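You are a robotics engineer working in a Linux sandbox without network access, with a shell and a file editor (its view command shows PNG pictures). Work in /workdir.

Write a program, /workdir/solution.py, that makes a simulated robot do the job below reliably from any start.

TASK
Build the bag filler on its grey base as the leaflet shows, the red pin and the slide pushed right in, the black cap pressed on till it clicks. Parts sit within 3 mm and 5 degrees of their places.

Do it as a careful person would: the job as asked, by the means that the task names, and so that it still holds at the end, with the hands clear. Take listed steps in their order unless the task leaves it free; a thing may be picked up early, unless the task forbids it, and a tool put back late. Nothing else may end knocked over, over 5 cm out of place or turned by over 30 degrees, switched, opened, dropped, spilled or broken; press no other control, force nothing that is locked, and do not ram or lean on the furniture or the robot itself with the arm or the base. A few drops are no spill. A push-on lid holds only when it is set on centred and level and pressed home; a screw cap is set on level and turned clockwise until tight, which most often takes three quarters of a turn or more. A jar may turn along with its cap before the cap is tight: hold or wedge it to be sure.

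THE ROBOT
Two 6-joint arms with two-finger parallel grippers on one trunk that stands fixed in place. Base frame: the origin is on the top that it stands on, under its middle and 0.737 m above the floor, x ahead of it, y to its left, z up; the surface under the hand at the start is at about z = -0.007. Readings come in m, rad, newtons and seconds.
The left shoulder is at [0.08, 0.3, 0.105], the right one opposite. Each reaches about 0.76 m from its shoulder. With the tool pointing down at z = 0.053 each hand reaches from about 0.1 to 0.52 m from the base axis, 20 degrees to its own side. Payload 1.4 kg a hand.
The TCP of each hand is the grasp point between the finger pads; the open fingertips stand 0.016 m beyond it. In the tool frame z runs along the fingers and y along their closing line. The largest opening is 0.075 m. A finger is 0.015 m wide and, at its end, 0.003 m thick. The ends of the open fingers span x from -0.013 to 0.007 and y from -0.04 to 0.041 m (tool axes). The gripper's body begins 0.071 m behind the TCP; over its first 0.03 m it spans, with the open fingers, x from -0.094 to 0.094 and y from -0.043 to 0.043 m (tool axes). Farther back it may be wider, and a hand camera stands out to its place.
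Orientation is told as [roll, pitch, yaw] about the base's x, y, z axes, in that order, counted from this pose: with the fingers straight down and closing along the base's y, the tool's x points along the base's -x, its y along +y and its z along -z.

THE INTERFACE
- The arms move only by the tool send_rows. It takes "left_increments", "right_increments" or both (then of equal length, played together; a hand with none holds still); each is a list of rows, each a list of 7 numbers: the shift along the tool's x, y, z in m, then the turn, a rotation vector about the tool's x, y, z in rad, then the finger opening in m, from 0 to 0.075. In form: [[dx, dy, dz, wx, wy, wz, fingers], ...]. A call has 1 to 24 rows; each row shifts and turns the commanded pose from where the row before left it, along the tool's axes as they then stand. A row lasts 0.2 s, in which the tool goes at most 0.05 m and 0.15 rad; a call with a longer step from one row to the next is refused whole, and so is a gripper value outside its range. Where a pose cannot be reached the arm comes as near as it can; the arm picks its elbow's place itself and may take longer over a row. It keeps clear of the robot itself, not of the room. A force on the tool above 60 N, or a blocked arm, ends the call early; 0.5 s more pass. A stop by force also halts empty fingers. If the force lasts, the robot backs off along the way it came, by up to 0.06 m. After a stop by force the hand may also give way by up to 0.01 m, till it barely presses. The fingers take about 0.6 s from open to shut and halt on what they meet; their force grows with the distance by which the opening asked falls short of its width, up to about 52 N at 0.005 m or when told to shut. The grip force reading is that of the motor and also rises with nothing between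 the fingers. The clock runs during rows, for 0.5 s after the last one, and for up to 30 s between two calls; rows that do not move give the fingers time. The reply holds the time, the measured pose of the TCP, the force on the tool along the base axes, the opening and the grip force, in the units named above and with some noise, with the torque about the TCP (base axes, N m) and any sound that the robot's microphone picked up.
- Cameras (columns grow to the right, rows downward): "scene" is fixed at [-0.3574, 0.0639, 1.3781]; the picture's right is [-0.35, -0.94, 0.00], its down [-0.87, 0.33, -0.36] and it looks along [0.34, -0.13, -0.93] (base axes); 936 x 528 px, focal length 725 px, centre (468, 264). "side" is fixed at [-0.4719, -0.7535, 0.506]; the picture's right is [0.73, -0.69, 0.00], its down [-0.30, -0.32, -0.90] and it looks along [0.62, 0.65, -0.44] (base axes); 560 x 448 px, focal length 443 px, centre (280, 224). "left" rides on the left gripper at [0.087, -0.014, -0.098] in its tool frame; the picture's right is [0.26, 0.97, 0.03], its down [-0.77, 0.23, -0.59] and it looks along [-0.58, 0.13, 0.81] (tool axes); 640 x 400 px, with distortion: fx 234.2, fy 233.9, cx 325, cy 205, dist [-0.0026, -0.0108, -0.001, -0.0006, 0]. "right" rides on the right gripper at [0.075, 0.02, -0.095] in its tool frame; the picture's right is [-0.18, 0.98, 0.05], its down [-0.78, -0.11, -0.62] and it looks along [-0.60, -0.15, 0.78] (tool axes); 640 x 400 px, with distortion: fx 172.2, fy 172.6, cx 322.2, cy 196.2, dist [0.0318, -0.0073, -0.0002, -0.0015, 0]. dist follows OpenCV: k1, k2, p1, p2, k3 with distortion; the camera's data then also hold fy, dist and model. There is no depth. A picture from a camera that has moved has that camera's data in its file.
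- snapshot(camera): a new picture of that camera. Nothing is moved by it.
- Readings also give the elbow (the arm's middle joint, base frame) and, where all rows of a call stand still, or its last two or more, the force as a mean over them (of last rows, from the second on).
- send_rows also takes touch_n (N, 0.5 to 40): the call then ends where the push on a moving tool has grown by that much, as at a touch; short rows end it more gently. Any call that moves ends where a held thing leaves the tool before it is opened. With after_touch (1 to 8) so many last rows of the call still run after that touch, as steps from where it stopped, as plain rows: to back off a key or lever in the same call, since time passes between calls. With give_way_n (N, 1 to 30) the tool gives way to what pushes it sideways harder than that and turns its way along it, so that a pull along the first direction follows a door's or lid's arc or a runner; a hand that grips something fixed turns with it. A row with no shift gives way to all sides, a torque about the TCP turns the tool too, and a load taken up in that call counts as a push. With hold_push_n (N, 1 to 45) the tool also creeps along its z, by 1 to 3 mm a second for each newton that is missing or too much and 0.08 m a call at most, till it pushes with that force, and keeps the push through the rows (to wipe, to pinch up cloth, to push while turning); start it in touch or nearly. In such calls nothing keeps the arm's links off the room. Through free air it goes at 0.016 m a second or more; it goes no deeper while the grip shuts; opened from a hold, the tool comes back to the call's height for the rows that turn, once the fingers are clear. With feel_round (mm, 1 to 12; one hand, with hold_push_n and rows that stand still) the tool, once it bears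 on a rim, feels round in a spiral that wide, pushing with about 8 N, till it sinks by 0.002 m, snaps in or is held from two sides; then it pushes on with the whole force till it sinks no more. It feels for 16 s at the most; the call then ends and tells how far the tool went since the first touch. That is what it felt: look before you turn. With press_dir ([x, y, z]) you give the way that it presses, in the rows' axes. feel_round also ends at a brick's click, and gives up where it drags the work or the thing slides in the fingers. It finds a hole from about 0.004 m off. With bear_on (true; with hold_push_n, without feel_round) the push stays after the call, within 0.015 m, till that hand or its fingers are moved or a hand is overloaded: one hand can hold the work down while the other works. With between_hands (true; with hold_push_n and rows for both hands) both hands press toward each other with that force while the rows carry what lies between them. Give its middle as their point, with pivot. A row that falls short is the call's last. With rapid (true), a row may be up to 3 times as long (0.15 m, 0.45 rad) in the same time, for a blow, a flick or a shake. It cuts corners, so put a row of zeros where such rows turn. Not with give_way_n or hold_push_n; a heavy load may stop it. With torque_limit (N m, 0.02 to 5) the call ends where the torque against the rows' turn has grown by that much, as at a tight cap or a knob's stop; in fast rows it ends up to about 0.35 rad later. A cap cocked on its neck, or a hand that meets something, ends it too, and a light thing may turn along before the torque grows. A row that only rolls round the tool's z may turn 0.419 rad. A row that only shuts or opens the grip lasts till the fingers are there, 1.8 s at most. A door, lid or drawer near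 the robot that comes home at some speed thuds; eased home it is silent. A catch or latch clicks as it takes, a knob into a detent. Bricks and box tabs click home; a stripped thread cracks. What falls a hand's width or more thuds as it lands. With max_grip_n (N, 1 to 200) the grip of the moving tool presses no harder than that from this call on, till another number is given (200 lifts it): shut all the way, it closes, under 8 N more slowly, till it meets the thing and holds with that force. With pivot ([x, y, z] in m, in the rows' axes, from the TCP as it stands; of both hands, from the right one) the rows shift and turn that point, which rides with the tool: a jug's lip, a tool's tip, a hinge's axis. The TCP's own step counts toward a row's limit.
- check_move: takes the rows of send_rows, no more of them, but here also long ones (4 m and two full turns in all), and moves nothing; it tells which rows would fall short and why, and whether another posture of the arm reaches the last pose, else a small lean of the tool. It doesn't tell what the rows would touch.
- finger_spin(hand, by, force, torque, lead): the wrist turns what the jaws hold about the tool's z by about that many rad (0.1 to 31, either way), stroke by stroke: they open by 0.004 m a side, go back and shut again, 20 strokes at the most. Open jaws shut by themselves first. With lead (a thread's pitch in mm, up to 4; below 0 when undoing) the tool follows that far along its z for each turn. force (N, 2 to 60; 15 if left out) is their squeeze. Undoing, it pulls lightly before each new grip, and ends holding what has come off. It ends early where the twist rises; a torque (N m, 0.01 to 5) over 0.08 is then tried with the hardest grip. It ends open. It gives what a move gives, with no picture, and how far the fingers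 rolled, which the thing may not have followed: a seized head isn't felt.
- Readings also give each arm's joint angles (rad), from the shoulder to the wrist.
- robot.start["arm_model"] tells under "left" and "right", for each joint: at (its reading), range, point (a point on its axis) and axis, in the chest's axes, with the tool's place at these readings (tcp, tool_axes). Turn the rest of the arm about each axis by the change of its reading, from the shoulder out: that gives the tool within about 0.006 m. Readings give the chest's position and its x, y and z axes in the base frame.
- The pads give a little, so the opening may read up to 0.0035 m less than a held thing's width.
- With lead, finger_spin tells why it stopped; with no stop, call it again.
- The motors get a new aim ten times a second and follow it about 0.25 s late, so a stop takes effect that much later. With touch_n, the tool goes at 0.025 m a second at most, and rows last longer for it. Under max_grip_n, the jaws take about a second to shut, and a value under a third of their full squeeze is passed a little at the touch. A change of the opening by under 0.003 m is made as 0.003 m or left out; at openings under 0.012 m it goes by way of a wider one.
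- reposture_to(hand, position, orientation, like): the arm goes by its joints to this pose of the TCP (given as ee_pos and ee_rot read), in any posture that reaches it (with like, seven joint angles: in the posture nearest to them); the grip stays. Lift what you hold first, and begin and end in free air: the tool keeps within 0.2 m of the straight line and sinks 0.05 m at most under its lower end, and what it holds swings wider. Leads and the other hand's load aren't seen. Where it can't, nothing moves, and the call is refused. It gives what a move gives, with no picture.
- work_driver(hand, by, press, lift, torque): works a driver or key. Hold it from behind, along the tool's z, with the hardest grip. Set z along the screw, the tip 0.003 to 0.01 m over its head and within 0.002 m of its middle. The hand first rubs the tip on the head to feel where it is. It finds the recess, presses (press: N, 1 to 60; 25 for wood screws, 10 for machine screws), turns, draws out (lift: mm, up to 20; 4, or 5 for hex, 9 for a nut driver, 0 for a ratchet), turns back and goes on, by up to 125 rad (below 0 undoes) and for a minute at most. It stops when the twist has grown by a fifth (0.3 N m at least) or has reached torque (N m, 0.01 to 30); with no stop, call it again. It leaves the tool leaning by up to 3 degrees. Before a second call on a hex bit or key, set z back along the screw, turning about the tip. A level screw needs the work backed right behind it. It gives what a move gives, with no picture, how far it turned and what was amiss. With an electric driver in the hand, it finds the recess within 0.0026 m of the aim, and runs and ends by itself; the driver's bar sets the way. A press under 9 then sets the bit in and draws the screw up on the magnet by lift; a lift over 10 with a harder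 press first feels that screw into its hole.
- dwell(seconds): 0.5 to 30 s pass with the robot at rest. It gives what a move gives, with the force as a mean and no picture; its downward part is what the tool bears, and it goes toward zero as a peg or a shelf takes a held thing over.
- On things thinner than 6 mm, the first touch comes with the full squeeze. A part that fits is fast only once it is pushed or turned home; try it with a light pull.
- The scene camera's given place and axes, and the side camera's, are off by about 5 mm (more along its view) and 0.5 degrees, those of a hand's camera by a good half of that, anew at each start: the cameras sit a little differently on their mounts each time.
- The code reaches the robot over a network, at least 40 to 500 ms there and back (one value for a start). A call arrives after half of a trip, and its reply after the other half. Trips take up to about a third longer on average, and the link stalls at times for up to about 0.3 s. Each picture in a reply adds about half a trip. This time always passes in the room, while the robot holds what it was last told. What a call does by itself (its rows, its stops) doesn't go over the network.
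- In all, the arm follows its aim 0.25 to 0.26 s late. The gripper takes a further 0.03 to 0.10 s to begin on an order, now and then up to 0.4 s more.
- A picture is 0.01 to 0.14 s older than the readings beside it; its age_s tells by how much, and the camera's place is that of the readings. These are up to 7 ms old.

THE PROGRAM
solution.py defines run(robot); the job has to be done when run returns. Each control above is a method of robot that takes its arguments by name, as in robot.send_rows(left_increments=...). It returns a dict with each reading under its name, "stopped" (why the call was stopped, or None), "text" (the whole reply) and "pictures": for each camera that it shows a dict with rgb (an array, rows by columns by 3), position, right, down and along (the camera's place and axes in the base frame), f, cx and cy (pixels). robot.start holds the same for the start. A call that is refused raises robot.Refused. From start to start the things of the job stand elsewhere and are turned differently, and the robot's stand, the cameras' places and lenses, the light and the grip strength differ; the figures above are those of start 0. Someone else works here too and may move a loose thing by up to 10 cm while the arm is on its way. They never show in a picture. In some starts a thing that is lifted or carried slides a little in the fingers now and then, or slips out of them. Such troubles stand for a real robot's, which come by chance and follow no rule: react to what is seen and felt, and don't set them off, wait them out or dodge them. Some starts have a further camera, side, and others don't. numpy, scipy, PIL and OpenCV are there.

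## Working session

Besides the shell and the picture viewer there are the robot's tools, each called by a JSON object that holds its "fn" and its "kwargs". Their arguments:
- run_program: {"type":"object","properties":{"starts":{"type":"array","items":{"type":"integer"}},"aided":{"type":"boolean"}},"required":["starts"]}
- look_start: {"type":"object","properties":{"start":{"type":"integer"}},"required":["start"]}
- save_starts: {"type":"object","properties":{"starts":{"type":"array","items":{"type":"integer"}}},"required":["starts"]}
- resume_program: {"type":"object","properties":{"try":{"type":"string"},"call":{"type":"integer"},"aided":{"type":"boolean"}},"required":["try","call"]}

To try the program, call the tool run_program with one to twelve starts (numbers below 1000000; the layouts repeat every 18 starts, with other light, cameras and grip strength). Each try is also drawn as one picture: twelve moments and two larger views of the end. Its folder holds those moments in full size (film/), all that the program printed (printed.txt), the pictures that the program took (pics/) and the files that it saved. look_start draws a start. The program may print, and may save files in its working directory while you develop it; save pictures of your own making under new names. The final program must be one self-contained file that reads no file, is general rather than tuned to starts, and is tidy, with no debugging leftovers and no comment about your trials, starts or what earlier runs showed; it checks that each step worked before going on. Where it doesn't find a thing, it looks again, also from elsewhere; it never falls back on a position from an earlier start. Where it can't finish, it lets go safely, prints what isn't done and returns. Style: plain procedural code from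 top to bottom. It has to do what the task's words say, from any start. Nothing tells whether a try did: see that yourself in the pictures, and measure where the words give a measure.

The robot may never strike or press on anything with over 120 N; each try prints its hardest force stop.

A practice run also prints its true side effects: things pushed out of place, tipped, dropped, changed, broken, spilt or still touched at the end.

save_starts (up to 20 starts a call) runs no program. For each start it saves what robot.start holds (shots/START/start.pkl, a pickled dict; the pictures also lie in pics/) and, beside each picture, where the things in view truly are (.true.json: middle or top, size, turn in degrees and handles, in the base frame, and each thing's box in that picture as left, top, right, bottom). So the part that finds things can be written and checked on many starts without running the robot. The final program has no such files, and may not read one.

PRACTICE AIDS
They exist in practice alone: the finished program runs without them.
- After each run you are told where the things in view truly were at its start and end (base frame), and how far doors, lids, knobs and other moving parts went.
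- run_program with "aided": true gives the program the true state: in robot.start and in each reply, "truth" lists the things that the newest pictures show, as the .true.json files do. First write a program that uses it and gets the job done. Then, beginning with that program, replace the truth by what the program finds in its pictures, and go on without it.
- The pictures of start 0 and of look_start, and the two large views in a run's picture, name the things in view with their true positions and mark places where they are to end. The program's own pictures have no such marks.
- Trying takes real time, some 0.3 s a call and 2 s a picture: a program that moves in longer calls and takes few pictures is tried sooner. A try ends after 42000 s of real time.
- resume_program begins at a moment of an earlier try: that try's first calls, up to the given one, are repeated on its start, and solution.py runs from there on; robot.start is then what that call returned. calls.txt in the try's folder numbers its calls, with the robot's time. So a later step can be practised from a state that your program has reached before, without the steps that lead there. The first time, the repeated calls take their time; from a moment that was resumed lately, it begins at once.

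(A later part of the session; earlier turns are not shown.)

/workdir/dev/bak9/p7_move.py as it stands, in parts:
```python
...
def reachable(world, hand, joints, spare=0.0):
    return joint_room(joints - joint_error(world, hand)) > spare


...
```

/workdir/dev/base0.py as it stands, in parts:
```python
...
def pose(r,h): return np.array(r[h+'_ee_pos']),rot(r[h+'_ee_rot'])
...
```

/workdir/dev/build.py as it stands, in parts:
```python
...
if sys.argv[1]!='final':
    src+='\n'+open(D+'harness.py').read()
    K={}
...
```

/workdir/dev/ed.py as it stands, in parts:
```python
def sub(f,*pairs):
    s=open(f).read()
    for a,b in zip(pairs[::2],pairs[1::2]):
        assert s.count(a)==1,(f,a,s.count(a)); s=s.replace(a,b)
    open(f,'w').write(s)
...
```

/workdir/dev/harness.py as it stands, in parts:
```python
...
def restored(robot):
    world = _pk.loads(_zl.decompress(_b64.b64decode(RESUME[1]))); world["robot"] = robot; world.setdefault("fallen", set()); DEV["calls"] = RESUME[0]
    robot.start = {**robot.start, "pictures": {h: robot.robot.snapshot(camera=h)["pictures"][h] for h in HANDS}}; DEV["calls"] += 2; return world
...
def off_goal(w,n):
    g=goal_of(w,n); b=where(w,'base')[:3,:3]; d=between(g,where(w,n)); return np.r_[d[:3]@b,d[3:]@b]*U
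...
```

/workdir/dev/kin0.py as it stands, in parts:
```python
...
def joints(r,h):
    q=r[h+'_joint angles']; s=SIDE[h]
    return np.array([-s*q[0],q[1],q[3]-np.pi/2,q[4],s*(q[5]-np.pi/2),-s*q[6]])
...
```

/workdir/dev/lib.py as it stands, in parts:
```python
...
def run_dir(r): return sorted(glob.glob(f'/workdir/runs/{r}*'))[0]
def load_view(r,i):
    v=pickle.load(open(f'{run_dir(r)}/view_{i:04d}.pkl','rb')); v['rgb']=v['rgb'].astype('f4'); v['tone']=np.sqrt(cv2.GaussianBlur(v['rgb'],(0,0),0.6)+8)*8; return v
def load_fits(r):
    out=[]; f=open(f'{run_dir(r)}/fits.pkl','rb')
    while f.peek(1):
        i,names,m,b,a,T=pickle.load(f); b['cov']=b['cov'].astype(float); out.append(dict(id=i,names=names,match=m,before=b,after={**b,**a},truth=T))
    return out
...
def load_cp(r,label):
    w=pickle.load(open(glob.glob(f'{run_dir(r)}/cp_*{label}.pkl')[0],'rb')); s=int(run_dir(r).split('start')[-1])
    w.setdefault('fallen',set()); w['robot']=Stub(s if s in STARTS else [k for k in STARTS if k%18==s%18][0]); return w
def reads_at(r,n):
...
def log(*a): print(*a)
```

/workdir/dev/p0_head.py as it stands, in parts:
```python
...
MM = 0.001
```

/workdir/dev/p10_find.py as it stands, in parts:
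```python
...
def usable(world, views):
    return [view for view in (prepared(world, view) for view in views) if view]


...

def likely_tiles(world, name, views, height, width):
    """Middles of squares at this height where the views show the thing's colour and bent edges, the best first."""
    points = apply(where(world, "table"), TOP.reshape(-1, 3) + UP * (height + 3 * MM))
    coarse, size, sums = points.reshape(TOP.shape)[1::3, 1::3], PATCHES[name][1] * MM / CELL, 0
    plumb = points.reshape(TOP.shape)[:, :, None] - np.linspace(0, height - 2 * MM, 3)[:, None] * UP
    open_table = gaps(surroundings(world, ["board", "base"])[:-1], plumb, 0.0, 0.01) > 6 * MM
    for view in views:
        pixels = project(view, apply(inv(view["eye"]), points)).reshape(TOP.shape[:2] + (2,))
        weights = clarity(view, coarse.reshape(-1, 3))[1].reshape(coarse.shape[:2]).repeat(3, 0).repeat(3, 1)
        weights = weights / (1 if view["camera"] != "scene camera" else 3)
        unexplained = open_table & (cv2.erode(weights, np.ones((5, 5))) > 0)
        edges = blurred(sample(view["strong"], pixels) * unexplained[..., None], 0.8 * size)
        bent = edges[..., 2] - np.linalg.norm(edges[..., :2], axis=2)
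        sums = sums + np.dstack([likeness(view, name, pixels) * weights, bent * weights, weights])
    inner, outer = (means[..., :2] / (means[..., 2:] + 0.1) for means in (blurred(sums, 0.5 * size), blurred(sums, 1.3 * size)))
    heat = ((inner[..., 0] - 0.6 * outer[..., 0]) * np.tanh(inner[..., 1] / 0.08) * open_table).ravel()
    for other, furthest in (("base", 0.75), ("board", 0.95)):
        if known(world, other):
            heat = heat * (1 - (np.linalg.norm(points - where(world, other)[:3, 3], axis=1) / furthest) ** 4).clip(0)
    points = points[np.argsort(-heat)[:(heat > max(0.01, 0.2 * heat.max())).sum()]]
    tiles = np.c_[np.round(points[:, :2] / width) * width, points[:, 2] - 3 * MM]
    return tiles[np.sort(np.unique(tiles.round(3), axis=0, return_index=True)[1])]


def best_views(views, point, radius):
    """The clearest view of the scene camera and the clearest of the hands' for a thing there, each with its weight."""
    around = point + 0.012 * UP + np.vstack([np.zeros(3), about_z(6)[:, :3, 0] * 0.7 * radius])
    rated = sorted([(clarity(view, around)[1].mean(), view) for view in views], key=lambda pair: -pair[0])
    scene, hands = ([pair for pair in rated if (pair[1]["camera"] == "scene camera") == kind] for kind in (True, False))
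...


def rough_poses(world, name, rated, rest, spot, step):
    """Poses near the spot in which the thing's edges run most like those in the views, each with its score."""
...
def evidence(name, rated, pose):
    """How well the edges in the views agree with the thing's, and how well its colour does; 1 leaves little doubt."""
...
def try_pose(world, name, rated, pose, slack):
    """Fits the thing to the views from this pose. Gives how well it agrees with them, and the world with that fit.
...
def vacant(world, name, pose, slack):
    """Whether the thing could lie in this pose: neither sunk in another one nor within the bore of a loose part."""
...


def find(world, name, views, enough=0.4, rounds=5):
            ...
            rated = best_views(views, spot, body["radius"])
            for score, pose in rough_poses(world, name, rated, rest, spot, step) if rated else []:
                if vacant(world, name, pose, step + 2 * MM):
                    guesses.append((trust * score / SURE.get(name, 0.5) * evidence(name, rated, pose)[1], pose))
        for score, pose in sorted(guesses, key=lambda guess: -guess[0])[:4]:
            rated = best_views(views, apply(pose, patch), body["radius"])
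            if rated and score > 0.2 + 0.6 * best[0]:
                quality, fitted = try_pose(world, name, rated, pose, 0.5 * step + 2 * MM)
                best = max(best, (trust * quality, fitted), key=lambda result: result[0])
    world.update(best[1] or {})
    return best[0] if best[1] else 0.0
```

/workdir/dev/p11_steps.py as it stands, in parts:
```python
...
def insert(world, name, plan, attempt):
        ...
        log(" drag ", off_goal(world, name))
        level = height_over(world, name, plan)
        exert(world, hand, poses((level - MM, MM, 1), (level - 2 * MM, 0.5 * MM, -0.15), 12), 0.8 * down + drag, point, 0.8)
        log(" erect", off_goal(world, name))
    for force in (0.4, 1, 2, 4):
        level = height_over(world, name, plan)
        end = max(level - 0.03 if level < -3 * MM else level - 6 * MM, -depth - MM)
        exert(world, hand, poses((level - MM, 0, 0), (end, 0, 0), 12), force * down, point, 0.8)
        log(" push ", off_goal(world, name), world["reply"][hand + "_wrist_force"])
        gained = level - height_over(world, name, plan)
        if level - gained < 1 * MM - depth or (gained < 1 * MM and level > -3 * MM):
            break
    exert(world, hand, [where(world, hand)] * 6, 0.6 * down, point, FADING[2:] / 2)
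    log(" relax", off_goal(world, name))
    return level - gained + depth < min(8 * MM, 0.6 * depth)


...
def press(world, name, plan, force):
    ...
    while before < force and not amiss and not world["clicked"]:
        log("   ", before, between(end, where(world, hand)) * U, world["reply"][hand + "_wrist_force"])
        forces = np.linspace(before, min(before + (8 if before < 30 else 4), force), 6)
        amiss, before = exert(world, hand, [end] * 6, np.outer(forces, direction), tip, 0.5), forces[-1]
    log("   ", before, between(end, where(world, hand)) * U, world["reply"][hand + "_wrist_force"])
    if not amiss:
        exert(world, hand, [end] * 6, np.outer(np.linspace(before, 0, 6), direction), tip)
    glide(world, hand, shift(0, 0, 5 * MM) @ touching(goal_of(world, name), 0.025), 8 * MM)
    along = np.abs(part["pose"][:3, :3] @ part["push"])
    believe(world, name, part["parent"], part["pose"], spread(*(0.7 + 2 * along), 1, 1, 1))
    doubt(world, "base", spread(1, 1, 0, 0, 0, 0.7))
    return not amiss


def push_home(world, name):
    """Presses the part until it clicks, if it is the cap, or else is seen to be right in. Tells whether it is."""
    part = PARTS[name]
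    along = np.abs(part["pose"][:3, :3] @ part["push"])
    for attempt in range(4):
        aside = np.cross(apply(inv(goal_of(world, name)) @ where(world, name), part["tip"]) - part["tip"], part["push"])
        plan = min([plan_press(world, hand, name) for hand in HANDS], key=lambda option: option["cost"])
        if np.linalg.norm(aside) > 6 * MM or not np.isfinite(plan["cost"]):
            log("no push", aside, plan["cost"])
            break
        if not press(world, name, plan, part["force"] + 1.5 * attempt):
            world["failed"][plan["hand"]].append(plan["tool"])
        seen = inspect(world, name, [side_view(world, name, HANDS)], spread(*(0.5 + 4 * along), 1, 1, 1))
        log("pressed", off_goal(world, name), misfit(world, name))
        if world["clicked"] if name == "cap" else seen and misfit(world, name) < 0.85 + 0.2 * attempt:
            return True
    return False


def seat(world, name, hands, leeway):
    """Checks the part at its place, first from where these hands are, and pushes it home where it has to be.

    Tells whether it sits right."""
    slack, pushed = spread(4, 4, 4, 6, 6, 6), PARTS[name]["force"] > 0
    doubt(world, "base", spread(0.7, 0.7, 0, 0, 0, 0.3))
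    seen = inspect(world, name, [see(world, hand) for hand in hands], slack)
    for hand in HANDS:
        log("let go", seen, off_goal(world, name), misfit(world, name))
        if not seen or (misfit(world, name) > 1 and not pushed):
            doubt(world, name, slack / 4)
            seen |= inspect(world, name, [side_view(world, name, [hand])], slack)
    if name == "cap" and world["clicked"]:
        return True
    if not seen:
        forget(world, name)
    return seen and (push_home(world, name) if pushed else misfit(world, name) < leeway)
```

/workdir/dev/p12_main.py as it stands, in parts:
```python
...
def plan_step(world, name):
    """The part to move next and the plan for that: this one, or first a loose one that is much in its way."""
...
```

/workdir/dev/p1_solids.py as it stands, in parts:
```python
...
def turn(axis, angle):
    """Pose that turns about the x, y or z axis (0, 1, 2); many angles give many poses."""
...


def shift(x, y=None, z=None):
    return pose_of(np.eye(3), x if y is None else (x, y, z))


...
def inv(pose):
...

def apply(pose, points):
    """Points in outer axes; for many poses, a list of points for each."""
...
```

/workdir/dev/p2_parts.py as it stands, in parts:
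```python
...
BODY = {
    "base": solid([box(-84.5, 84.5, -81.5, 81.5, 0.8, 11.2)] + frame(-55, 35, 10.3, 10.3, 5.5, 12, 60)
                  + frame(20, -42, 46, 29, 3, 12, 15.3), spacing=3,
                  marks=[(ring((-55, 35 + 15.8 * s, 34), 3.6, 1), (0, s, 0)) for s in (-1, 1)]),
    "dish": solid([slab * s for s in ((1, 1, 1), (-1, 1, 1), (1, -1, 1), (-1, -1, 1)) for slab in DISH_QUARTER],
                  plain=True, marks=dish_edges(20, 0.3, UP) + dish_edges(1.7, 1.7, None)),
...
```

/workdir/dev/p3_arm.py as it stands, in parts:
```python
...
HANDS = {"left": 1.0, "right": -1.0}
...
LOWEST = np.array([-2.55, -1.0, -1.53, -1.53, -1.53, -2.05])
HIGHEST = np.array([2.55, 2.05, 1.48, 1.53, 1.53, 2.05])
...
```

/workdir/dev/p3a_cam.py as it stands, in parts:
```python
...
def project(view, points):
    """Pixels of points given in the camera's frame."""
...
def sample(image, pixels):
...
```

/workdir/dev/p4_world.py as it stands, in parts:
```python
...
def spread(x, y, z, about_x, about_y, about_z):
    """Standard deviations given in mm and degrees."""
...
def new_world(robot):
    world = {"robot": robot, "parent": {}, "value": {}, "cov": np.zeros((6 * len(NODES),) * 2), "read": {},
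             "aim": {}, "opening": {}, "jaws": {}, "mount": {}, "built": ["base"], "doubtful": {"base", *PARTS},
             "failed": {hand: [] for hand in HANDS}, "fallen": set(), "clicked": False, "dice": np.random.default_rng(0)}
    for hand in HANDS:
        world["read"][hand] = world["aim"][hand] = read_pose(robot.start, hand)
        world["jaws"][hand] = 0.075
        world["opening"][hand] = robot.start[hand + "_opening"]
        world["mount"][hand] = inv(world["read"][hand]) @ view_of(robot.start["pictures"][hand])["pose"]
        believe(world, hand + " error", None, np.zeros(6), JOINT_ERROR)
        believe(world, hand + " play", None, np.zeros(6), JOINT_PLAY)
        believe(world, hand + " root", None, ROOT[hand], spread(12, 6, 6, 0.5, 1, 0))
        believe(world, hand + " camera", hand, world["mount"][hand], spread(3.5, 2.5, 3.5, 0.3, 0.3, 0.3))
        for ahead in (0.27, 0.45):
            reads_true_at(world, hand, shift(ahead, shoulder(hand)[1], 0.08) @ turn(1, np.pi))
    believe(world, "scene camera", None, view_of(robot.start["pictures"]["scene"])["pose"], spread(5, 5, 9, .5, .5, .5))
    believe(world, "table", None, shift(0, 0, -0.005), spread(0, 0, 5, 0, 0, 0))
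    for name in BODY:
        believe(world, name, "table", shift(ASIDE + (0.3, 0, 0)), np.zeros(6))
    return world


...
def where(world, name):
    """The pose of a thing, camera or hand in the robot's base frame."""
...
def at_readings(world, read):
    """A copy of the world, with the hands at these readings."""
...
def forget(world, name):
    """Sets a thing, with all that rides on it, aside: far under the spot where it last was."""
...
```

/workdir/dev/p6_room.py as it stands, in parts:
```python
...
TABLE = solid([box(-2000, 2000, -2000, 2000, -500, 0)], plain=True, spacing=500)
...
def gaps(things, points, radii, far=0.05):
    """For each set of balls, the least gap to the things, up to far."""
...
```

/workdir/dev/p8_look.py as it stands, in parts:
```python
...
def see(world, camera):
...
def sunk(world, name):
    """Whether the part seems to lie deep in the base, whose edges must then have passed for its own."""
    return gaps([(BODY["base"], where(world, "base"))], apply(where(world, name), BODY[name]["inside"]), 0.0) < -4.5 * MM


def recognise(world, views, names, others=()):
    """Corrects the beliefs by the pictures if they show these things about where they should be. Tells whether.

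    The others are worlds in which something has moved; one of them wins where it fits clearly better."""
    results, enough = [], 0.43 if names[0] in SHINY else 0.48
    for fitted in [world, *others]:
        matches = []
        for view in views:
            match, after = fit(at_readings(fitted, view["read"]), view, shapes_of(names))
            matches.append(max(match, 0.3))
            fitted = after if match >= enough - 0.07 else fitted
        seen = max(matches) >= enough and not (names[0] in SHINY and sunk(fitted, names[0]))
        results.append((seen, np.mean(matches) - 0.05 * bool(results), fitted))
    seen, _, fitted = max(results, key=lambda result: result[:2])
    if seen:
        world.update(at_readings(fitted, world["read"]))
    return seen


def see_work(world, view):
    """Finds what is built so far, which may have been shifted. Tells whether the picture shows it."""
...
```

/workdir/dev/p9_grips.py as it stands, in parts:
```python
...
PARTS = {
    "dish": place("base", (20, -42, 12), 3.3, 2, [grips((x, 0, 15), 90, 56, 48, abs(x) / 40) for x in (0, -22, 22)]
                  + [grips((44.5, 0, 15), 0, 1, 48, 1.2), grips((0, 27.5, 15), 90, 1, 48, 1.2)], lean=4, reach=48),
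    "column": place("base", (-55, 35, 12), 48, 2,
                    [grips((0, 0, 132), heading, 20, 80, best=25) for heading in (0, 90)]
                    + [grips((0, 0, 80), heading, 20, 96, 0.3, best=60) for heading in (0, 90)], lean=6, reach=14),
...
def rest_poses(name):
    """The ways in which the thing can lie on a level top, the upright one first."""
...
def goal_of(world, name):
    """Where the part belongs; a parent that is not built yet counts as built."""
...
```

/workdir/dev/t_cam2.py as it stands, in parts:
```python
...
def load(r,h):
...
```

View /workdir/v/a.png

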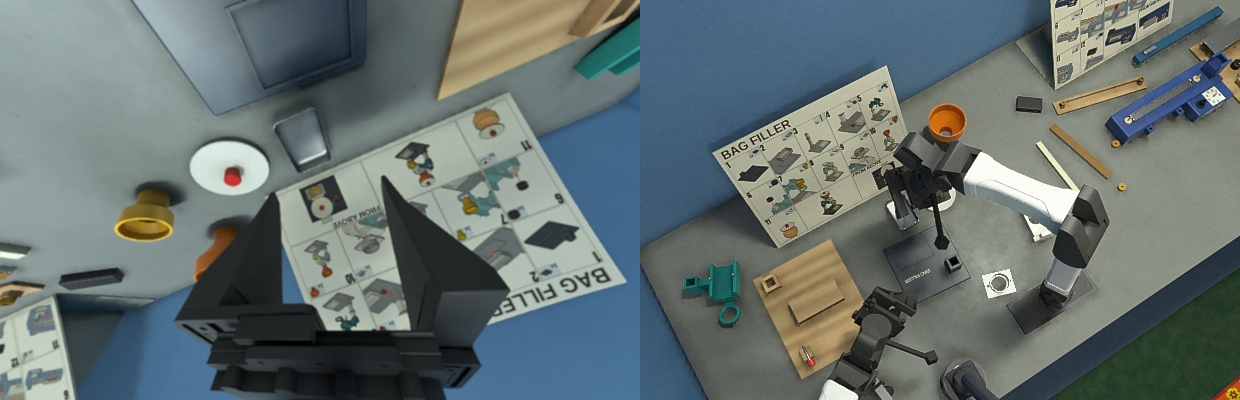

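```bash
cd /workdir/dev; export OMP_NUM_THREADS=1 OPENBLAS_NUM_THREADS=1; grep -n "linalg\.\(pinv\|eig\|svd\|chol\|lstsq\|inv\|solve\)" p*.py | cut -c1-190; cat > t.py <<'E'
from lib import *
w=load_cp('028_start10','end'); print(np.isnan(w['cov']).sum(), np.abs(w['cov']-w['cov'].T).max(), np.abs(w['cov'][w['cov']!=0]).min(), np.linalg.eigvalsh(w['cov'])[[0,-1]]*1e6)
r='028_start11'
F=[f for f in load_fits(r) if f['id']==74][-1]
w=load_cp(r,'dish'); w.update(at_readings(F['after'],F['after']['read'])); w['fallen']={'dish'}; forget(w,'dish'); w['opening']={h:.075 for h in HANDS}
V=[load_view(r,i) for i in (82,83)]; w.update(at_readings(w,V[1]['read'])); P=usable(w,V); print(len(P),where(w,'dish')[:3,3])
print(likely_tiles(w,'dish',P,.01,16*.0039)[:12,:2].round(2).tolist())
T=shift(.44,-.088,-.008)@turn(2,3.12); rated=best_views(P,T[:3,3],.055); print([x[0] for x in rated],evidence('dish',rated,T))
for s,p in rough_poses(w,'dish',rated,np.eye(4),T[:3,3]+[0,0,.01],.0039): print(s,p[:3,3],vacant(w,'dish',p,.006),evidence('dish',rated,p),try_pose(w,'dish',rated,p,.004)[0])
print(np.median(sample(P[0]['colours'],project(P[0],apply(inv(P[0]['eye'])@T,BODY['dish']['inside'][:60]))[None])[0],0))
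E
python3 t.py; awk -F'[][]' '$2>=284 && $2<=372' ../runs/028_start3/log.txt | grep -v "base+" | cut -c1-150 | head -70
```

```text
p1_solids.py:19:    return np.linalg.inv(pose)
p4_world.py:120:    change[SLOT[name]] = np.linalg.solve(own_influence(world, name), relative)
p4_world.py:126:    gain = world["cov"] @ rows.T @ np.linalg.inv(rows @ world["cov"] @ rows.T + np.diag(np.square(deviations)))
p5_fit.py:65:    variances, modes = np.linalg.eigh(relative @ world["cov"] @ relative.T)
p5_fit.py:67:    sizes, mix = np.linalg.eigh((rows @ modes).T @ (rows @ modes) / len(rows))
p5_fit.py:80:    to_step = world["cov"] @ relative.T @ np.linalg.pinv(relative @ world["cov"] @ relative.T, 1e-10)
p5_fit.py:102:        after = np.linalg.solve(np.eye(len(step)) + world["cov"] @ information, world["cov"])
p5_fit.py:126:    inverse, tried = np.linalg.pinv(world["cov"], 1e-11, hermitian=True), []
[286]  see l286 pin 35 34 45 NOT SEEN [0.0 0.0 0.0 0.0 0.0 0.0] err [52.5 -8.5 21.2] yaw -7.8 tilt 87.6/90
[286] let go False [-1.4 5.5 8.3 2.5 0.2 0.9] 3.6371623646983315
[288]  see r288 pin 33 46 40 NOT SEEN [0.0 0.0 0.0 0.0 0.0 0.0] err [53.3 -8.6 21.1] yaw -7.7 tilt 87.6/90
[292]  find pin 0.57 1s [329.2 106.2 13.8]
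[294]  see l294 pin 58 58 moved [0.7 0.8 0.5 0.2 -0.1 -0.4] err [6.6 1.9 -4.7] yaw 3.5 tilt 94.0/90
[294] pin left cost 8.2 spots 0 [4.6 0.0 7.1] [-0.0 0.8 0.6] [-1.0 -0.0 -0.0]
[299]  see l299 pin 62 63 moved [-0.1 0.5 -0.3 -2.8 -3.5 -0.0] err [6.6 2.3 -3.1] yaw 1.2 tilt 90.2/90
[301]  see l301 pin 70 71 moved [-0.1 0.2 0.2 6.3 -2.1 -0.8] err [6.4 2.1 -2.4] yaw 0.4 tilt 88.9/90
[306]  see l306 pin 64 63 53 40 moved [-0.9 0.2 1.0 0.3 1.5 0.3] err [6.0 1.1 -0.9] yaw 0.3 tilt 91.1/89
[308]  see l308 pin 66 66 68 39 moved [-0.1 0.3 -0.1 0.1 0.0 -0.5] err [5.9 0.8 -1.3] yaw 7.5 tilt 83.4/97
[313]  see r313,l311 pin 46/59 64/63 49/63 36/33 moved [-6.6 2.3 2.2 -0.8 0.1 -1.7] err [0.6 1.5 0.4] yaw -2.0 tilt 90.1/90
[315]  hover [0.4 -44.3 -0.7 -0.2 0.1 0.0]
[316]  touch [1.5 -36.7 -0.6 -0.0 -0.2 0.2]
[317]  push  [0.5 -28.1 1.5 0.8 -0.1 0.4] [2.8, -1.0, -0.5]
[318]  push  [0.6 -6.6 1.3 0.5 0.2 -0.2] [-4.3, 2.0, 0.3]
[319]  relax [0.7 -6.9 1.3 0.4 0.1 -0.2]
[324]  see l323,r324 pin 67/63 68/70 52/28 moved [-0.4 -0.4 -2.7 -1.1 -2.5 2.8] err [2.5 1.4 -0.4] yaw 3.7 tilt 87.0/94
[324] let go True [1.5 -7.9 -1.7 3.1 -0.0 2.4] 4.967459100456328
[324] let go True [1.5 -7.9 -1.7 3.1 -0.0 2.4] 4.967459100456328
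[329]  see l329 pin 61 moved [0.2 0.1 -0.1 -0.4 -0.7 0.5] err [2.1 1.5 -0.4] yaw 4.3 tilt 86.3/94
[330]  press left 0.8581539744110738 [-0.4 0.3 0.9] [-12.4 2.0 -1.8 -0.2 -0.1 0.1]
[331]     0 [-1.3 -0.8 1.9 -0.6 -0.4 0.3] [0.9, -1.7, -0.6]
[332]     3.0 [-0.1 -0.3 1.8 -0.3 -0.5 0.3] [-2.3, -1.3, -0.3]
[336]  see r336 pin 66 67 68 moved [-0.3 0.4 -0.8 0.1 0.3 1.3] err [2.1 2.7 -1.4] yaw 3.7 tilt 90.5/93
[336] pressed [-0.3 -0.4 -0.8 -0.4 -0.0 1.3] 0.3684124562262814
[339]  see l339 dish 77 79 81 moved [-0.2 0.4 0.3 0.2 0.1 0.0] err [-2.6 4.7 -0.2] yaw -0.8 tilt 1.2/0
[339] still dish [-1.8 -2.7 1.0 -0.9 0.6 -0.4] 0.9626917536989116
[339] == checkpoint head 1168s
[342]  see l342 head 67 66 moved [-0.2 -0.1 0.0 -0.0 0.1 0.0] err [2.0 3.2 -1.6] yaw -0.1 tilt 0.3/0
[342] head left cost 1.6 spots 0 [32.9 0.0 60.6] [-0.0 0.5 -0.8] [-1.0 -0.0 0.0]
[347]  see l347 head 67 69 moved [-0.0 -0.1 -0.0 -0.1 0.0 -0.0] err [2.0 3.2 -1.6] yaw -0.1 tilt 0.3/0
[349]  see l349 head 69 69 moved [0.0 -0.0 0.0 -0.0 -0.0 -0.0] err [2.0 3.2 -1.6] yaw -0.1 tilt 0.3/0
[353]  see l353 head 65 64 65 25 moved [1.9 1.5 -0.3 1.6 -2.0 0.3] err [1.3 1.6 0.1] yaw -0.3 tilt 2.5/2
[355]  see l355 head 68 67 67 28 moved [0.5 0.0 -0.1 0.0 -0.5 0.1] err [-0.7 2.2 1.6] yaw -0.0 tilt 8.2/7
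[361]  see r361,l359 head 57/52 62/47 62/45 23/27 moved [5.4 -1.4 -0.6 -1.6 -4.9 0.5] err [0.1 2.3 0.8] yaw -0.5 tilt 4.9/4
[361] grip won't do False
[361] set down
[363]  see l363 head 70 71 71 26 moved [2.2 -0.2 0.1 0.0 -2.1 0.0] err [-0.9 1.5 0.1] yaw -0.3 tilt 8.9/9
[364]     send_rows {} stopped in row 2 (left hand): the held thing left the tool; the commanded pose is now the measured one
[364] the head has slipped out of the fingers
[369]  find head 1.35 6s [249.0 183.0 -14.4]
[371]  see l371 head 66 65 moved [0.1 -0.1 0.2 -0.0 -0.1 -0.1] err [-0.3 2.7 -0.1] yaw -0.2 tilt 14.6/15
[371] head right cost 2.3 spots 0 [30.9 -0.0 44.8] [-0.6 -0.0 -0.8] [0.0 -1.0 0.0]Traceback (most recent call last):
  File "/workdir/dev/t.py", line 2, in <module>
    w=load_cp('028_start10','end'); print(np.isnan(w['cov']).sum(), np.abs(w['cov']-w['cov'].T).max(), np.abs(w['cov'][w['cov']!=0]).min(), np.linalg.eigvalsh(w['cov'])[[0,-1]]*1e6)
                                                                                                                                            ~~~~~~~~~~~~~~~~~~^^^^^^^^^^
    w = gufunc(a, signature=signature)
    raise LinAlgError("Eigenvalues did not converge")
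numpy.linalg.LinAlgError: Eigenvalues did not converge
```

```bash
cd /workdir/dev; export OMP_NUM_THREADS=1 OPENBLAS_NUM_THREADS=1; sed -i "2s/.*/w=load_cp('028_start10','end'); print(np.isnan(w['cov']).sum(), [joints_for(ROOT[h],w['read'][h]) for h in HANDS],[joint_read(w['reply'],h) for h in HANDS])/" t.py; python3 t.py; awk -F'[][]' '$2>=176 && $2<=185' ../runs/028_start10/log.txt | cut -c1-150 | head; cat p3_arm.py | grep -v '^$'
```

```text
1620 [array([ 0.29, -0.47,  0.5 ,  0.85, -0.25,  0.22]), array([0.81,  nan,  nan,  nan, 0.95, 1.46])] [array([ 0.29, -0.47,  0.5 ,  0.85, -0.25,  0.23]), array([ 0.81,  1.37, -1.27,  0.45,  0.95,  1.46])]
2 [ 0.44 -0.09 -5.01]
[[0.44, -0.06], [0.5, -0.06], [0.44, -0.12], [0.5, -0.12], [0.37, -0.12], [0.37, -0.06], [0.44, -0.0], [0.5, -0.0], [0.5, -0.19], [0.37, -0.0], [0.5, -0.25], [0.44, -0.25]]
[np.float64(1.0)] (np.float64(0.6942103591182974), 1.0)
0.6290423837235394 [ 0.44 -0.09 -0.01] True (np.float64(0.7099813382944694), 1.0) 0.7038282760333447
[-0.15 -0.03  0.06]
[176]  erect [3.8 -1.1 40.9 -0.8 -0.9 -0.1]
[177]  push  [3.3 -1.1 9.1 -0.2 -0.7 -0.3] [2.3, 0.3, -0.8]
[178]  push  [2.8 -1.2 -0.3 -0.1 -0.6 -0.1] [0.8, 1.1, 4.0]
[179]  relax [3.0 -0.9 -0.2 -0.1 -0.7 -0.3]
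[184] Traceback (most recent call last):
# ---------------------------------------------------------------- the arms
# Joints, from the shoulder: swing, shoulder, elbow, wrist pitch, wrist yaw, roll. All functions take batches.
HANDS = {"left": 1.0, "right": -1.0}
OTHER = {"left": "right", "right": "left"}
LOWEST = np.array([-2.55, -1.0, -1.53, -1.53, -1.53, -2.05])
HIGHEST = np.array([2.55, 2.05, 1.48, 1.53, 1.53, 2.05])
AXES = (2, 1, 1, 1, 2, 0)
LINKS = np.array([[0, 0, 0], [0.02, 0, 0], [0, 0, 0.264], [0.245, 0, 0.06], [0.074, 0, 0], [0, 0, 0]])
TOOL = pose_of([[0, 0, 1], [0, 1, 0], [-1, 0, 0]], [0.1663, 0, -0.044])
ROOT = {hand: shift(0.06, 0.3 * side, 0.105) for hand, side in HANDS.items()}
def shoulder(hand):
    return ROOT[hand][:3, 3]
def link_poses(start, joints):
    """Poses of the six links and of the tool, for an arm whose root has the pose start."""
    poses = [start]
    for link, axis, angle in zip(LINKS, AXES, np.moveaxis(joints, -1, 0)):
        step = np.tile(shift(link), np.shape(angle) + (1, 1))
        i, j = (axis + 1) % 3, (axis + 2) % 3
        step[..., i, i] = step[..., j, j] = np.cos(angle)
        step[..., j, i], step[..., i, j] = np.sin(angle), -np.sin(angle)
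        poses.append(poses[-1] @ step)
    return poses[1:] + [poses[-1] @ TOOL]
def tool_pose(start, joints):
    return link_poses(start, joints)[-1]
def joints_for(start, poses):
    """Joint angles that give these tool poses, elbow up; nan where the arm is too short."""
    last = inv(start) @ poses @ inv(TOOL)
    x, y, z = np.moveaxis(last[..., :3, 3], -1, 0)
    swing = np.arctan2(y, x)
    cos, sin = np.cos(swing)[..., None], np.sin(swing)[..., None]
    ahead, across = cos * last[..., 0, :] + sin * last[..., 1, :], cos * last[..., 1, :] - sin * last[..., 0, :]
    pitch = (np.arctan2(-last[..., 2, 0], ahead[..., 0]) + 1.6) % (2 * np.pi) - 1.6
    r, z = np.hypot(x, y) - 0.02 - 0.074 * np.cos(pitch), z + 0.074 * np.sin(pitch)
    upper, lower = LINKS[2, 2], np.linalg.norm(LINKS[3])
    with np.errstate(invalid="ignore"):
        bend = np.arccos((r * r + z * z - upper ** 2 - lower ** 2) / (2 * upper * lower))
    lean = np.arctan2(r, z) - np.arctan2(lower * np.sin(bend), upper + lower * np.cos(bend))
    elbow = bend - np.arctan2(LINKS[3, 0], LINKS[3, 2])
    return np.stack([swing, lean, elbow, pitch - lean - elbow, np.arcsin(np.clip(across[..., 0], -1, 1)),
                     np.arctan2(-across[..., 2], across[..., 1])], -1)
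def torques_for(hand, joints, point, forces):
    """The joint torques that make a point of the tool press with the forces."""
    links = link_poses(ROOT[hand], joints)
    points = (links[-1][..., :3, :3] @ point[..., None])[..., 0] + links[-1][..., :3, 3]
    return np.stack([(np.cross(p[..., :3, axis], points - p[..., :3, 3]) * forces).sum(-1) for p, axis in zip(links, AXES)], -1)
def joint_room(joints):
    """How far the joint nearest to an end of its range is from it."""
    return np.nan_to_num(np.minimum(joints - LOWEST, HIGHEST - joints).min(-1), nan=-1.0)
def read_pose(reply, hand):
    axes = Rotation.from_euler("xyz", reply[hand + "_ee_rot"]).as_matrix() @ np.diag([-1, 1, -1])
    return pose_of(axes, reply[hand + "_ee_pos"])
```

```bash
cd /workdir/dev; export OMP_NUM_THREADS=1 OPENBLAS_NUM_THREADS=1; grep -n "nan" p*.py | grep -v "^p10b" | cut -c1-140; cat > t.py <<'E'
from lib import *
for r,a,b in (('028_start3',350,365),('028_start15',174,182),('028_start15',278,297),('028_start1',296,310)):
    L=pickle.load(open(run_dir(r)+'/log.pkl','rb')); print(r)
    print(' '.join(f"{n}:{len(list(kw.values())[0])}r/{rep[h+'_opening']*1e3:.1f}/{rep[h+'_gripper_force']:.0f}" for n,name,kw,rep in L if a<=n<=b and name=='send_rows' for h in [list(kw)[0].split('_')[0]]))
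E
python3 t.py;  awk -F'[][]' '$2>=166 && $2<=190 || $2>=276 && $2<=304' ../runs/028_start15/log.txt | cut -c1-150; awk -F'[][]' '$2>=296 && $2<=316' ../runs/028_start1/log.txt | cut -c1-150
```

```text
p11_steps.py:253:    leads = torques_for(hand, np.nan_to_num(joints[0]), tips, part["force"] * direction) / STIFFNESS
p3_arm.py:35:    """Joint angles that give these tool poses, elbow up; nan where the arm is too short."""
p3_arm.py:61:    return np.nan_to_num(np.minimum(joints - LOWEST, HIGHEST - joints).min(-1), nan=-1.0)
p7_move.py:170:    if np.isnan(joints).any():
p9_grips.py:129:    slack, strain = joint_room(joints - joint_error(world, hand)).min(0), np.nan_to_num(joints[0] / [4, 3, 9, 9, 1.5, 3.5]) 
028_start3
350:10r/53.0/0 351:1r/30.4/55 352:15r/30.4/55 354:10r/30.4/55 356:2r/30.4/55 357:9r/30.4/55 358:9r/30.4/55 360:13r/75.0/0 362:11r/30.4/55 364:2r/0.0/40
028_start15
175:10r/52.8/0 176:1r/30.4/51 177:14r/30.4/50 179:16r/30.4/51 181:2r/0.0/35 182:7r/0.0/35
028_start15
280:20r/27.6/0 281:1r/28.0/0 282:5r/28.0/0 283:9r/28.0/0 285:10r/28.0/0 287:10r/28.0/0 288:1r/17.2/52 289:13r/16.8/51 291:10r/16.8/51 293:18r/27.6/0 294:1r/75.2/0 296:6r/0.0/39 297:12r/0.0/39
028_start1
298:15r/75.0/0 300:12r/75.0/0 301:1r/33.4/0 302:7r/33.4/0 303:10r/33.4/0 305:9r/33.4/0 307:10r/33.4/0 308:1r/10.8/54 309:12r/0.0/39
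[167]  see r167 pin 65 68 moved [-0.1 -1.2 -0.1 -0.1 0.5 1.6] err [1.1 -1.3 0.1] yaw -5.8 tilt 91.0/90
[167] head left cost 6.8 spots 1 [17.1 0.0 67.6] [-0.0 0.3 -1.0] [-1.0 -0.0 0.0]
[172]  see l172 head 74 76 moved [0.0 -0.0 -0.1 -0.2 0.1 -0.0] err [0.5 2.3 0.1] yaw 0.4 tilt 0.2/0
[174]  see l174 head 75 75 moved [0.0 -0.0 -0.1 -0.1 0.1 -0.0] err [0.6 2.3 0.1] yaw 0.4 tilt 0.3/0
[178]  see l178 head 75 75 75 31 moved [0.0 0.1 0.2 0.1 0.1 -0.4] err [1.1 1.0 1.3] yaw -0.7 tilt 1.5/1
[178] set down
[180]  see l180 head 67 68 68 67 moved [0.0 0.0 0.0 0.0 0.0 0.1] err [3.4 -1.2 -0.9] yaw 0.2 tilt 75.9/76
[181]     send_rows {} stopped in row 2 (left hand): the held thing left the tool; the commanded pose is now the measured one
[181] the head has slipped out of the fingers
[185]  find head 0.95 3s [497.7 584.9 -15.5]
[187]  see l187 head 71 71 moved [-1.2 0.6 -0.8 0.1 0.1 0.1] err [3.5 2.6 -2.3] yaw -0.5 tilt 14.3/15
[190]  see r190 pin 64 69 moved [0.2 0.6 -0.4 0.2 -0.7 -0.3] err [1.7 -0.6 0.2] yaw -5.2 tilt 90.3/90
[279]  see l278 base++ 75 75 75 moved [0.2 -0.4 0.1 0.0 0.0 0.1] err [-0.2 -1.0 0.6] yaw 0.1 tilt 0.1/0
[279]  see r279 base++ 71 72 70 moved [-0.3 0.1 0.0 0.0 0.0 -0.3] err [-0.5 -0.9 0.6] yaw -0.2 tilt 0.1/0
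[279]  see l278,r279 pin 63/63 70/65 72/65 moved [-0.2 -0.3 -2.6 -15.5 -1.8 -1.6] err [0.4 -2.1 4.1] yaw -6.2 tilt 74.2/93
[279] let go True [-1.8 -1.8 -3.5 15.8 0.1 -2.1] 3.9795319351744745
[279] let go True [-1.8 -1.8 -3.5 15.8 0.1 -2.1] 3.9795319351744745
[279] no push [-0.0 -0.0 0.0] 0.680620406160311
[279] pin left cost 2.9 spots 0 [2.5 0.0 9.4] [-0.0 0.8 0.5] [-1.0 -0.0 -0.0]
[284]  see l284 pin 70 70 moved [0.2 -0.5 -0.1 0.2 -0.0 -0.1] err [0.5 -2.6 3.9] yaw -9.0 tilt 74.4/93
[286]  see l286 pin 64 66 moved [0.1 -0.3 -0.0 0.3 0.1 -0.0] err [0.6 -2.9 3.8] yaw -9.0 tilt 74.7/93
[290]  see l290 pin 50 62 49 42 moved [1.8 0.6 3.1 16.2 -0.1 -3.2] err [1.3 -2.8 0.5] yaw -5.1 tilt 90.4/91
[292]  see l292 base++ 34 42 53 moved [-6.2 36.1 -0.1 -0.1 -0.0 -0.5] err [-3.5 -3.5 0.3] yaw 0.2 tilt 0.1/0
[295]  see r295 base++ 74 74 74 moved [1.9 0.9 0.0 -0.0 0.0 0.3] err [-1.6 -2.6 0.3] yaw 0.5 tilt 0.1/0
[295]  see r295,l292 pin 69/63 69/43 59/32 41/38 moved [-0.9 1.4 -0.4 2.5 0.7 0.2] err [3.3 -0.8 -1.3] yaw -3.4 tilt 93.1/91
[296]     send_rows {} stopped in row 5 (left hand): the held thing left the tool; the commanded pose is now the measured one
[296] the pin has slipped out of the fingers
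[296] let go False [0.0 0.0 0.0 0.0 0.0 0.0] 2.168404344971009e-15
[299]  see l299 base++ 36 76 67 moved [6.2 10.1 0.1 0.0 0.0 4.7] err [-0.4 0.7 0.4] yaw -0.7 tilt 0.1/0
[299]  see l299 pin 50 51 69 moved [-7.0 21.8 -2.3 -11.3 -3.4 -0.7] err [-3.8 -0.3 5.3] yaw 26.8 tilt 78.2/98
[299] let go True [2.6 -22.8 -2.2 11.7 1.2 -0.7] 14.573136998477944
[299] no push [-0.0 -0.0 0.0] 0.6891914865655024
[299] pin left cost 2.6 spots 0 [5.1 0.0 7.8] [-0.0 0.8 0.5] [-1.0 -0.0 -0.0]
[304]  see l304 pin 77 78 moved [4.1 -1.4 -5.0 2.4 -4.7 1.9] err [0.7 -1.7 -0.3] yaw 30.4 tilt 79.7/98
[296]  see l295 base+++++ 74 73 74 moved [-0.7 0.2 0.0 -0.0 -0.0 -0.2] err [1.0 1.8 0.4] yaw 0.3 tilt 0.3/0
[296]  see r296 base+++++ 66 65 65 moved [0.2 0.0 -0.1 0.0 0.0 -0.2] err [1.2 1.8 0.3] yaw 0.1 tilt 0.3/0
[296]  see l295,r296 spout 77/68 77/67 76/67 moved [1.0 0.4 0.0 0.3 -0.1 0.0] err [1.0 1.8 -0.2] yaw -43.6 tilt 1.7/1
[296] let go True [0.2 -0.4 0.2 0.4 0.6 -0.3] 0.2176915204299905
[296] let go True [0.2 -0.4 0.2 0.4 0.6 -0.3] 0.2176915204299905
[296] == checkpoint slide 889s
[299]  see r299 slide 77 77 moved [-0.3 0.0 -0.0 0.2 -0.1 -0.1] err [3.0 -0.4 -0.3] yaw 0.5 tilt 0.6/0
[299] slide left cost 2.1 spots 0 [13.4 51.0 38.1] [0.4 0.0 -0.9] [0.0 1.0 0.0]
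[304]  see l304 slide 67 67 moved [-0.1 0.1 0.0 0.1 -0.1 0.1] err [2.9 -0.4 -0.3] yaw 0.6 tilt 0.6/0
[306]  see l306 slide 69 68 moved [-0.0 0.0 -0.0 0.0 -0.0 0.0] err [2.9 -0.4 -0.2] yaw 0.6 tilt 0.6/0
[309]     send_rows {} stopped in row 8 (left hand): the held thing left the tool; the commanded pose is now the measured one
[309] the slide has slipped out of the fingers
[314]  find slide 0.95 4s [281.3 -39.7 -8.2]
[316]  see l316 slide 78 78 moved [-1.0 1.1 -0.1 0.6 0.3 0.4] err [0.6 1.1 0.6] yaw 0.4 tilt 0.8/0
[316] slide left cost 2.1 spots 0 [13.4 51.0 38.1] [0.4 0.0 -0.9] [0.0 1.0 0.0]
```

```bash
cd /workdir/dev; export OMP_NUM_THREADS=1 OPENBLAS_NUM_THREADS=1; cat > t.py <<'E'
from ed import *
sub('p3_arm.py','[-2.55, -1.0, -1.53,','[-2.55, -1.0, -1.12,','elbow up; nan where the arm is too short.','elbow up; where the arm is too short, the elbow is out of range.',
'''    with np.errstate(invalid="ignore"):
        bend = np.arccos((r * r + z * z - upper ** 2 - lower ** 2) / (2 * upper * lower))
''','''    bend = np.arccos(np.clip((r * r + z * z - upper ** 2 - lower ** 2) / (2 * upper * lower), -1, 1))
''','np.nan_to_num(np.minimum(joints - LOWEST, HIGHEST - joints).min(-1), nan=-1.0)','np.minimum(joints - LOWEST, HIGHEST - joints).min(-1)')
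sub('p11_steps.py','np.nan_to_num(joints[0])','joints[0]')
sub('p7_move.py','if np.isnan(joints).any():','if not reachable(world, hand, joints, -0.15).all():',
'''            forget(world, name)
            world["doubtful"].add(name)
            world["fallen"].add(name)
''','''            world["fallen"][name] = where(world, name)[:2, 3]
            world["doubtful"].add(name)
            forget(world, name)
''')
sub('p9_grips.py','np.nan_to_num(joints[0] / [4, 3, 9, 9, 1.5, 3.5])','(joints[0] / [4, 3, 9, 9, 1.5, 3.5])')
sub('p4_world.py','"fallen": set()','"fallen": {}')
sub('lib.py',"w.setdefault('fallen',set())","w['fallen']=w.get('fallen') if isinstance(w.get('fallen'),dict) else {}")
sub('harness.py','world.setdefault("fallen", set())','world["fallen"] = {}')
sub('p8_look.py','np.mean(matches) - 0.05','sum(matches) - 0.05',
'''    """Whether the part seems to lie deep in the base, whose edges must then have passed for its own."""
    return gaps([(BODY["base"], where(world, "base"))], apply(where(world, name), BODY[name]["inside"]), 0.0) < -4.5 * MM
''','''    """Whether the part seems to lie deep in the base or the table; other edges must then have passed for its own."""
    ground = [(BODY["base"], where(world, "base")), (TABLE, where(world, "table") @ shift(0, 0, -4 * MM))]
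    return gaps(ground, apply(where(world, name), BODY[name]["inside"]), 0.0) < -4.5 * MM
''')
sub('p10_find.py','''def likely_tiles(''','''def nearness(world, name, points):
    """A weight that is less for points far from where the thing has fallen, if it has."""
    if name not in world["fallen"]:
        return 1.0
    return 0.5 + 0.5 * np.exp(-(np.linalg.norm(points[..., :2] - world["fallen"][name], axis=-1) / 0.22) ** 4)


def likely_tiles(''','* open_table).ravel()\n','* open_table).ravel() * nearness(world, name, points)\n',
'best = max(best, (trust * quality, fitted)','best = max(best, (trust * quality * nearness(world, name, pose[:3, 3]), fitted)')
sub('p11_steps.py','''        aside = np.cross(apply(inv(goal_of(world, name)) @ where(world, name), part["tip"]) - part["tip"], part["push"])
''','''        aside = np.cross(apply(inv(goal_of(world, name)) @ where(world, name), rear) - rear, part["push"])
''','''    along = np.abs(part["pose"][:3, :3] @ part["push"])
    for attempt in range(4):''','''    along, rear = np.abs(part["pose"][:3, :3] @ part["push"]), (part["button"] + BODY[name]["middle"]) / 2
    for attempt in range(4):''',
'''    slack, pushed = spread(4, 4, 4, 6, 6, 6), PARTS[name]["force"] > 0
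''','''    slack, pushed = spread(2, 4, 2, 2, 2, 2) if name == "pin" else spread(4, 4, 4, 6, 6, 6), PARTS[name]["force"] > 0
''','''        log(" push ", off_goal(world, name), world["reply"][hand + "_wrist_force"])
''','''        if name == "pin":
            see_work(world, see(world, hand))
        log(" push ", off_goal(world, name), world["reply"][hand + "_wrist_force"])
''')
E
python3 t.py; cat > t.py <<'E'
from lib import *
for n in PARTS: print(n,[int(np.degrees(np.arccos(p[2,2]))) for p in rest_poses(n)])
w=load_cp('028_start15','pin')
for k in range(3):
    m,p=plan_step(w,'pin'); print(m,p['hand'],p['cost'],p['grip']['width'],[np.degrees(np.arccos(s[2,2])) for s in p['spots']])
for n in PARTS: print(n,BODY[n]['inside'].mean(0)*1e3)
E
python3 t.py; grep " cost " ../runs/028_start15/log.txt | cut -c1-100
```

```text
dish [0, 180, 89, 89]
column [0, 87]
pin [0, 90]
head [0, 14, 165, 166, 89, 72, 89, 90, 90, 89]
cap [0, 180, 90]
spout [0, 180, 72, 90]
slide [0, 169, 90, 90, 125, 125, 89, 89]
cover [0, 180, 110, 126, 89, 89]
hopper [0, 180, 64]
lid [0, 180, 154, 90]
pin right 9.347583017750523 0.054 [np.float64(90.00000000000006)]
pin right 9.368158523453506 0.054 [np.float64(90.00000000000003)]
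pin right 9.34526386435714 0.054 [np.float64(90.00000000000006)]
dish [ 0.17 -0.    4.08]
column [ 0.1   0.08 81.19]
pin [-0.01  0.01 12.67]
head [60.04 -5.77 31.07]
cap [0.05 0.03 6.8 ]
spout [ 0.11  0.06 34.4 ]
slide [ 0.13  3.05 11.16]
cover [0.13 0.13 4.56]
hopper [ 0.91  0.16 52.02]
lid [-0.23 -0.21  6.33]
[43] dish left cost 1.1 spots 0 [2.1 0.0 22.9] [0.1 0.0 -1.0] [0.0 1.0 0.0]
[98] column left cost 2.6 spots 0 [84.8 0.0 109.1] [0.6 0.0 -0.8] [0.0 1.0 0.0]
[161] pin right cost 10.0 spots 1 [-0.0 27.0 11.0] [0.0 1.0 -0.0] [0.0 -0.0 -1.0]
[167] head left cost 6.8 spots 1 [17.1 0.0 67.6] [-0.0 0.3 -1.0] [-1.0 -0.0 0.0]
[193] pin left cost 8.0 spots 1 [3.0 0.0 11.4] [0.0 1.0 -0.1] [-1.0 -0.0 -0.0]
[219] pin right cost 2.4 spots 0 [-5.9 -0.0 10.2] [-0.0 1.0 0.1] [1.0 0.0 0.0]
[252] pin right cost 6.4 spots 0 [-6.0 -0.0 11.0] [0.0 1.0 -0.0] [1.0 0.0 0.0]
[279] pin left cost 2.9 spots 0 [2.5 0.0 9.4] [-0.0 0.8 0.5] [-1.0 -0.0 -0.0]
[299] pin left cost 2.6 spots 0 [5.1 0.0 7.8] [-0.0 0.8 0.5] [-1.0 -0.0 -0.0]
[348] head left cost 4.1 spots 0 [0.0 104.2 57.2] [-0.0 0.4 -0.9] [-1.0 -0.0 0.0]
[371] head left cost 7.8 spots 0 [0.0 104.2 57.2] [-0.0 0.4 -0.9] [-1.0 -0.0 0.0]
[393] head left cost 4.8 spots 0 [43.0 46.5 38.1] [-0.0 0.4 -0.9] [-1.0 -0.0 0.0]
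[429] cap left cost 2.2 spots 0 [4.9 -0.0 22.0] [-0.4 -0.0 -0.9] [0.0 -1.0 0.0]
[482] spout left cost 0.9 spots 0 [12.7 -0.0 52.2] [-0.3 -0.0 -1.0] [0.0 -1.0 0.0]
[516] slide right cost 2.3 spots 0 [21.2 -51.0 33.3] [-0.6 -0.0 -0.8] [0.0 -1.0 0.0]
[567] cover left cost 1.3 spots 0 [7.1 0.0 24.0] [0.1 -0.4 -0.9] [0.9 0.3 0.0]
[600] hopper right cost 1.3 spots 0 [48.9 46.6 66.2] [-0.0 0.6 -0.8] [-1.0 -0.0 0.0]
[637] lid right cost 2.0 spots 0 [14.1 0.0 24.9] [0.6 0.0 -0.8] [0.0 1.0 0.0]
```

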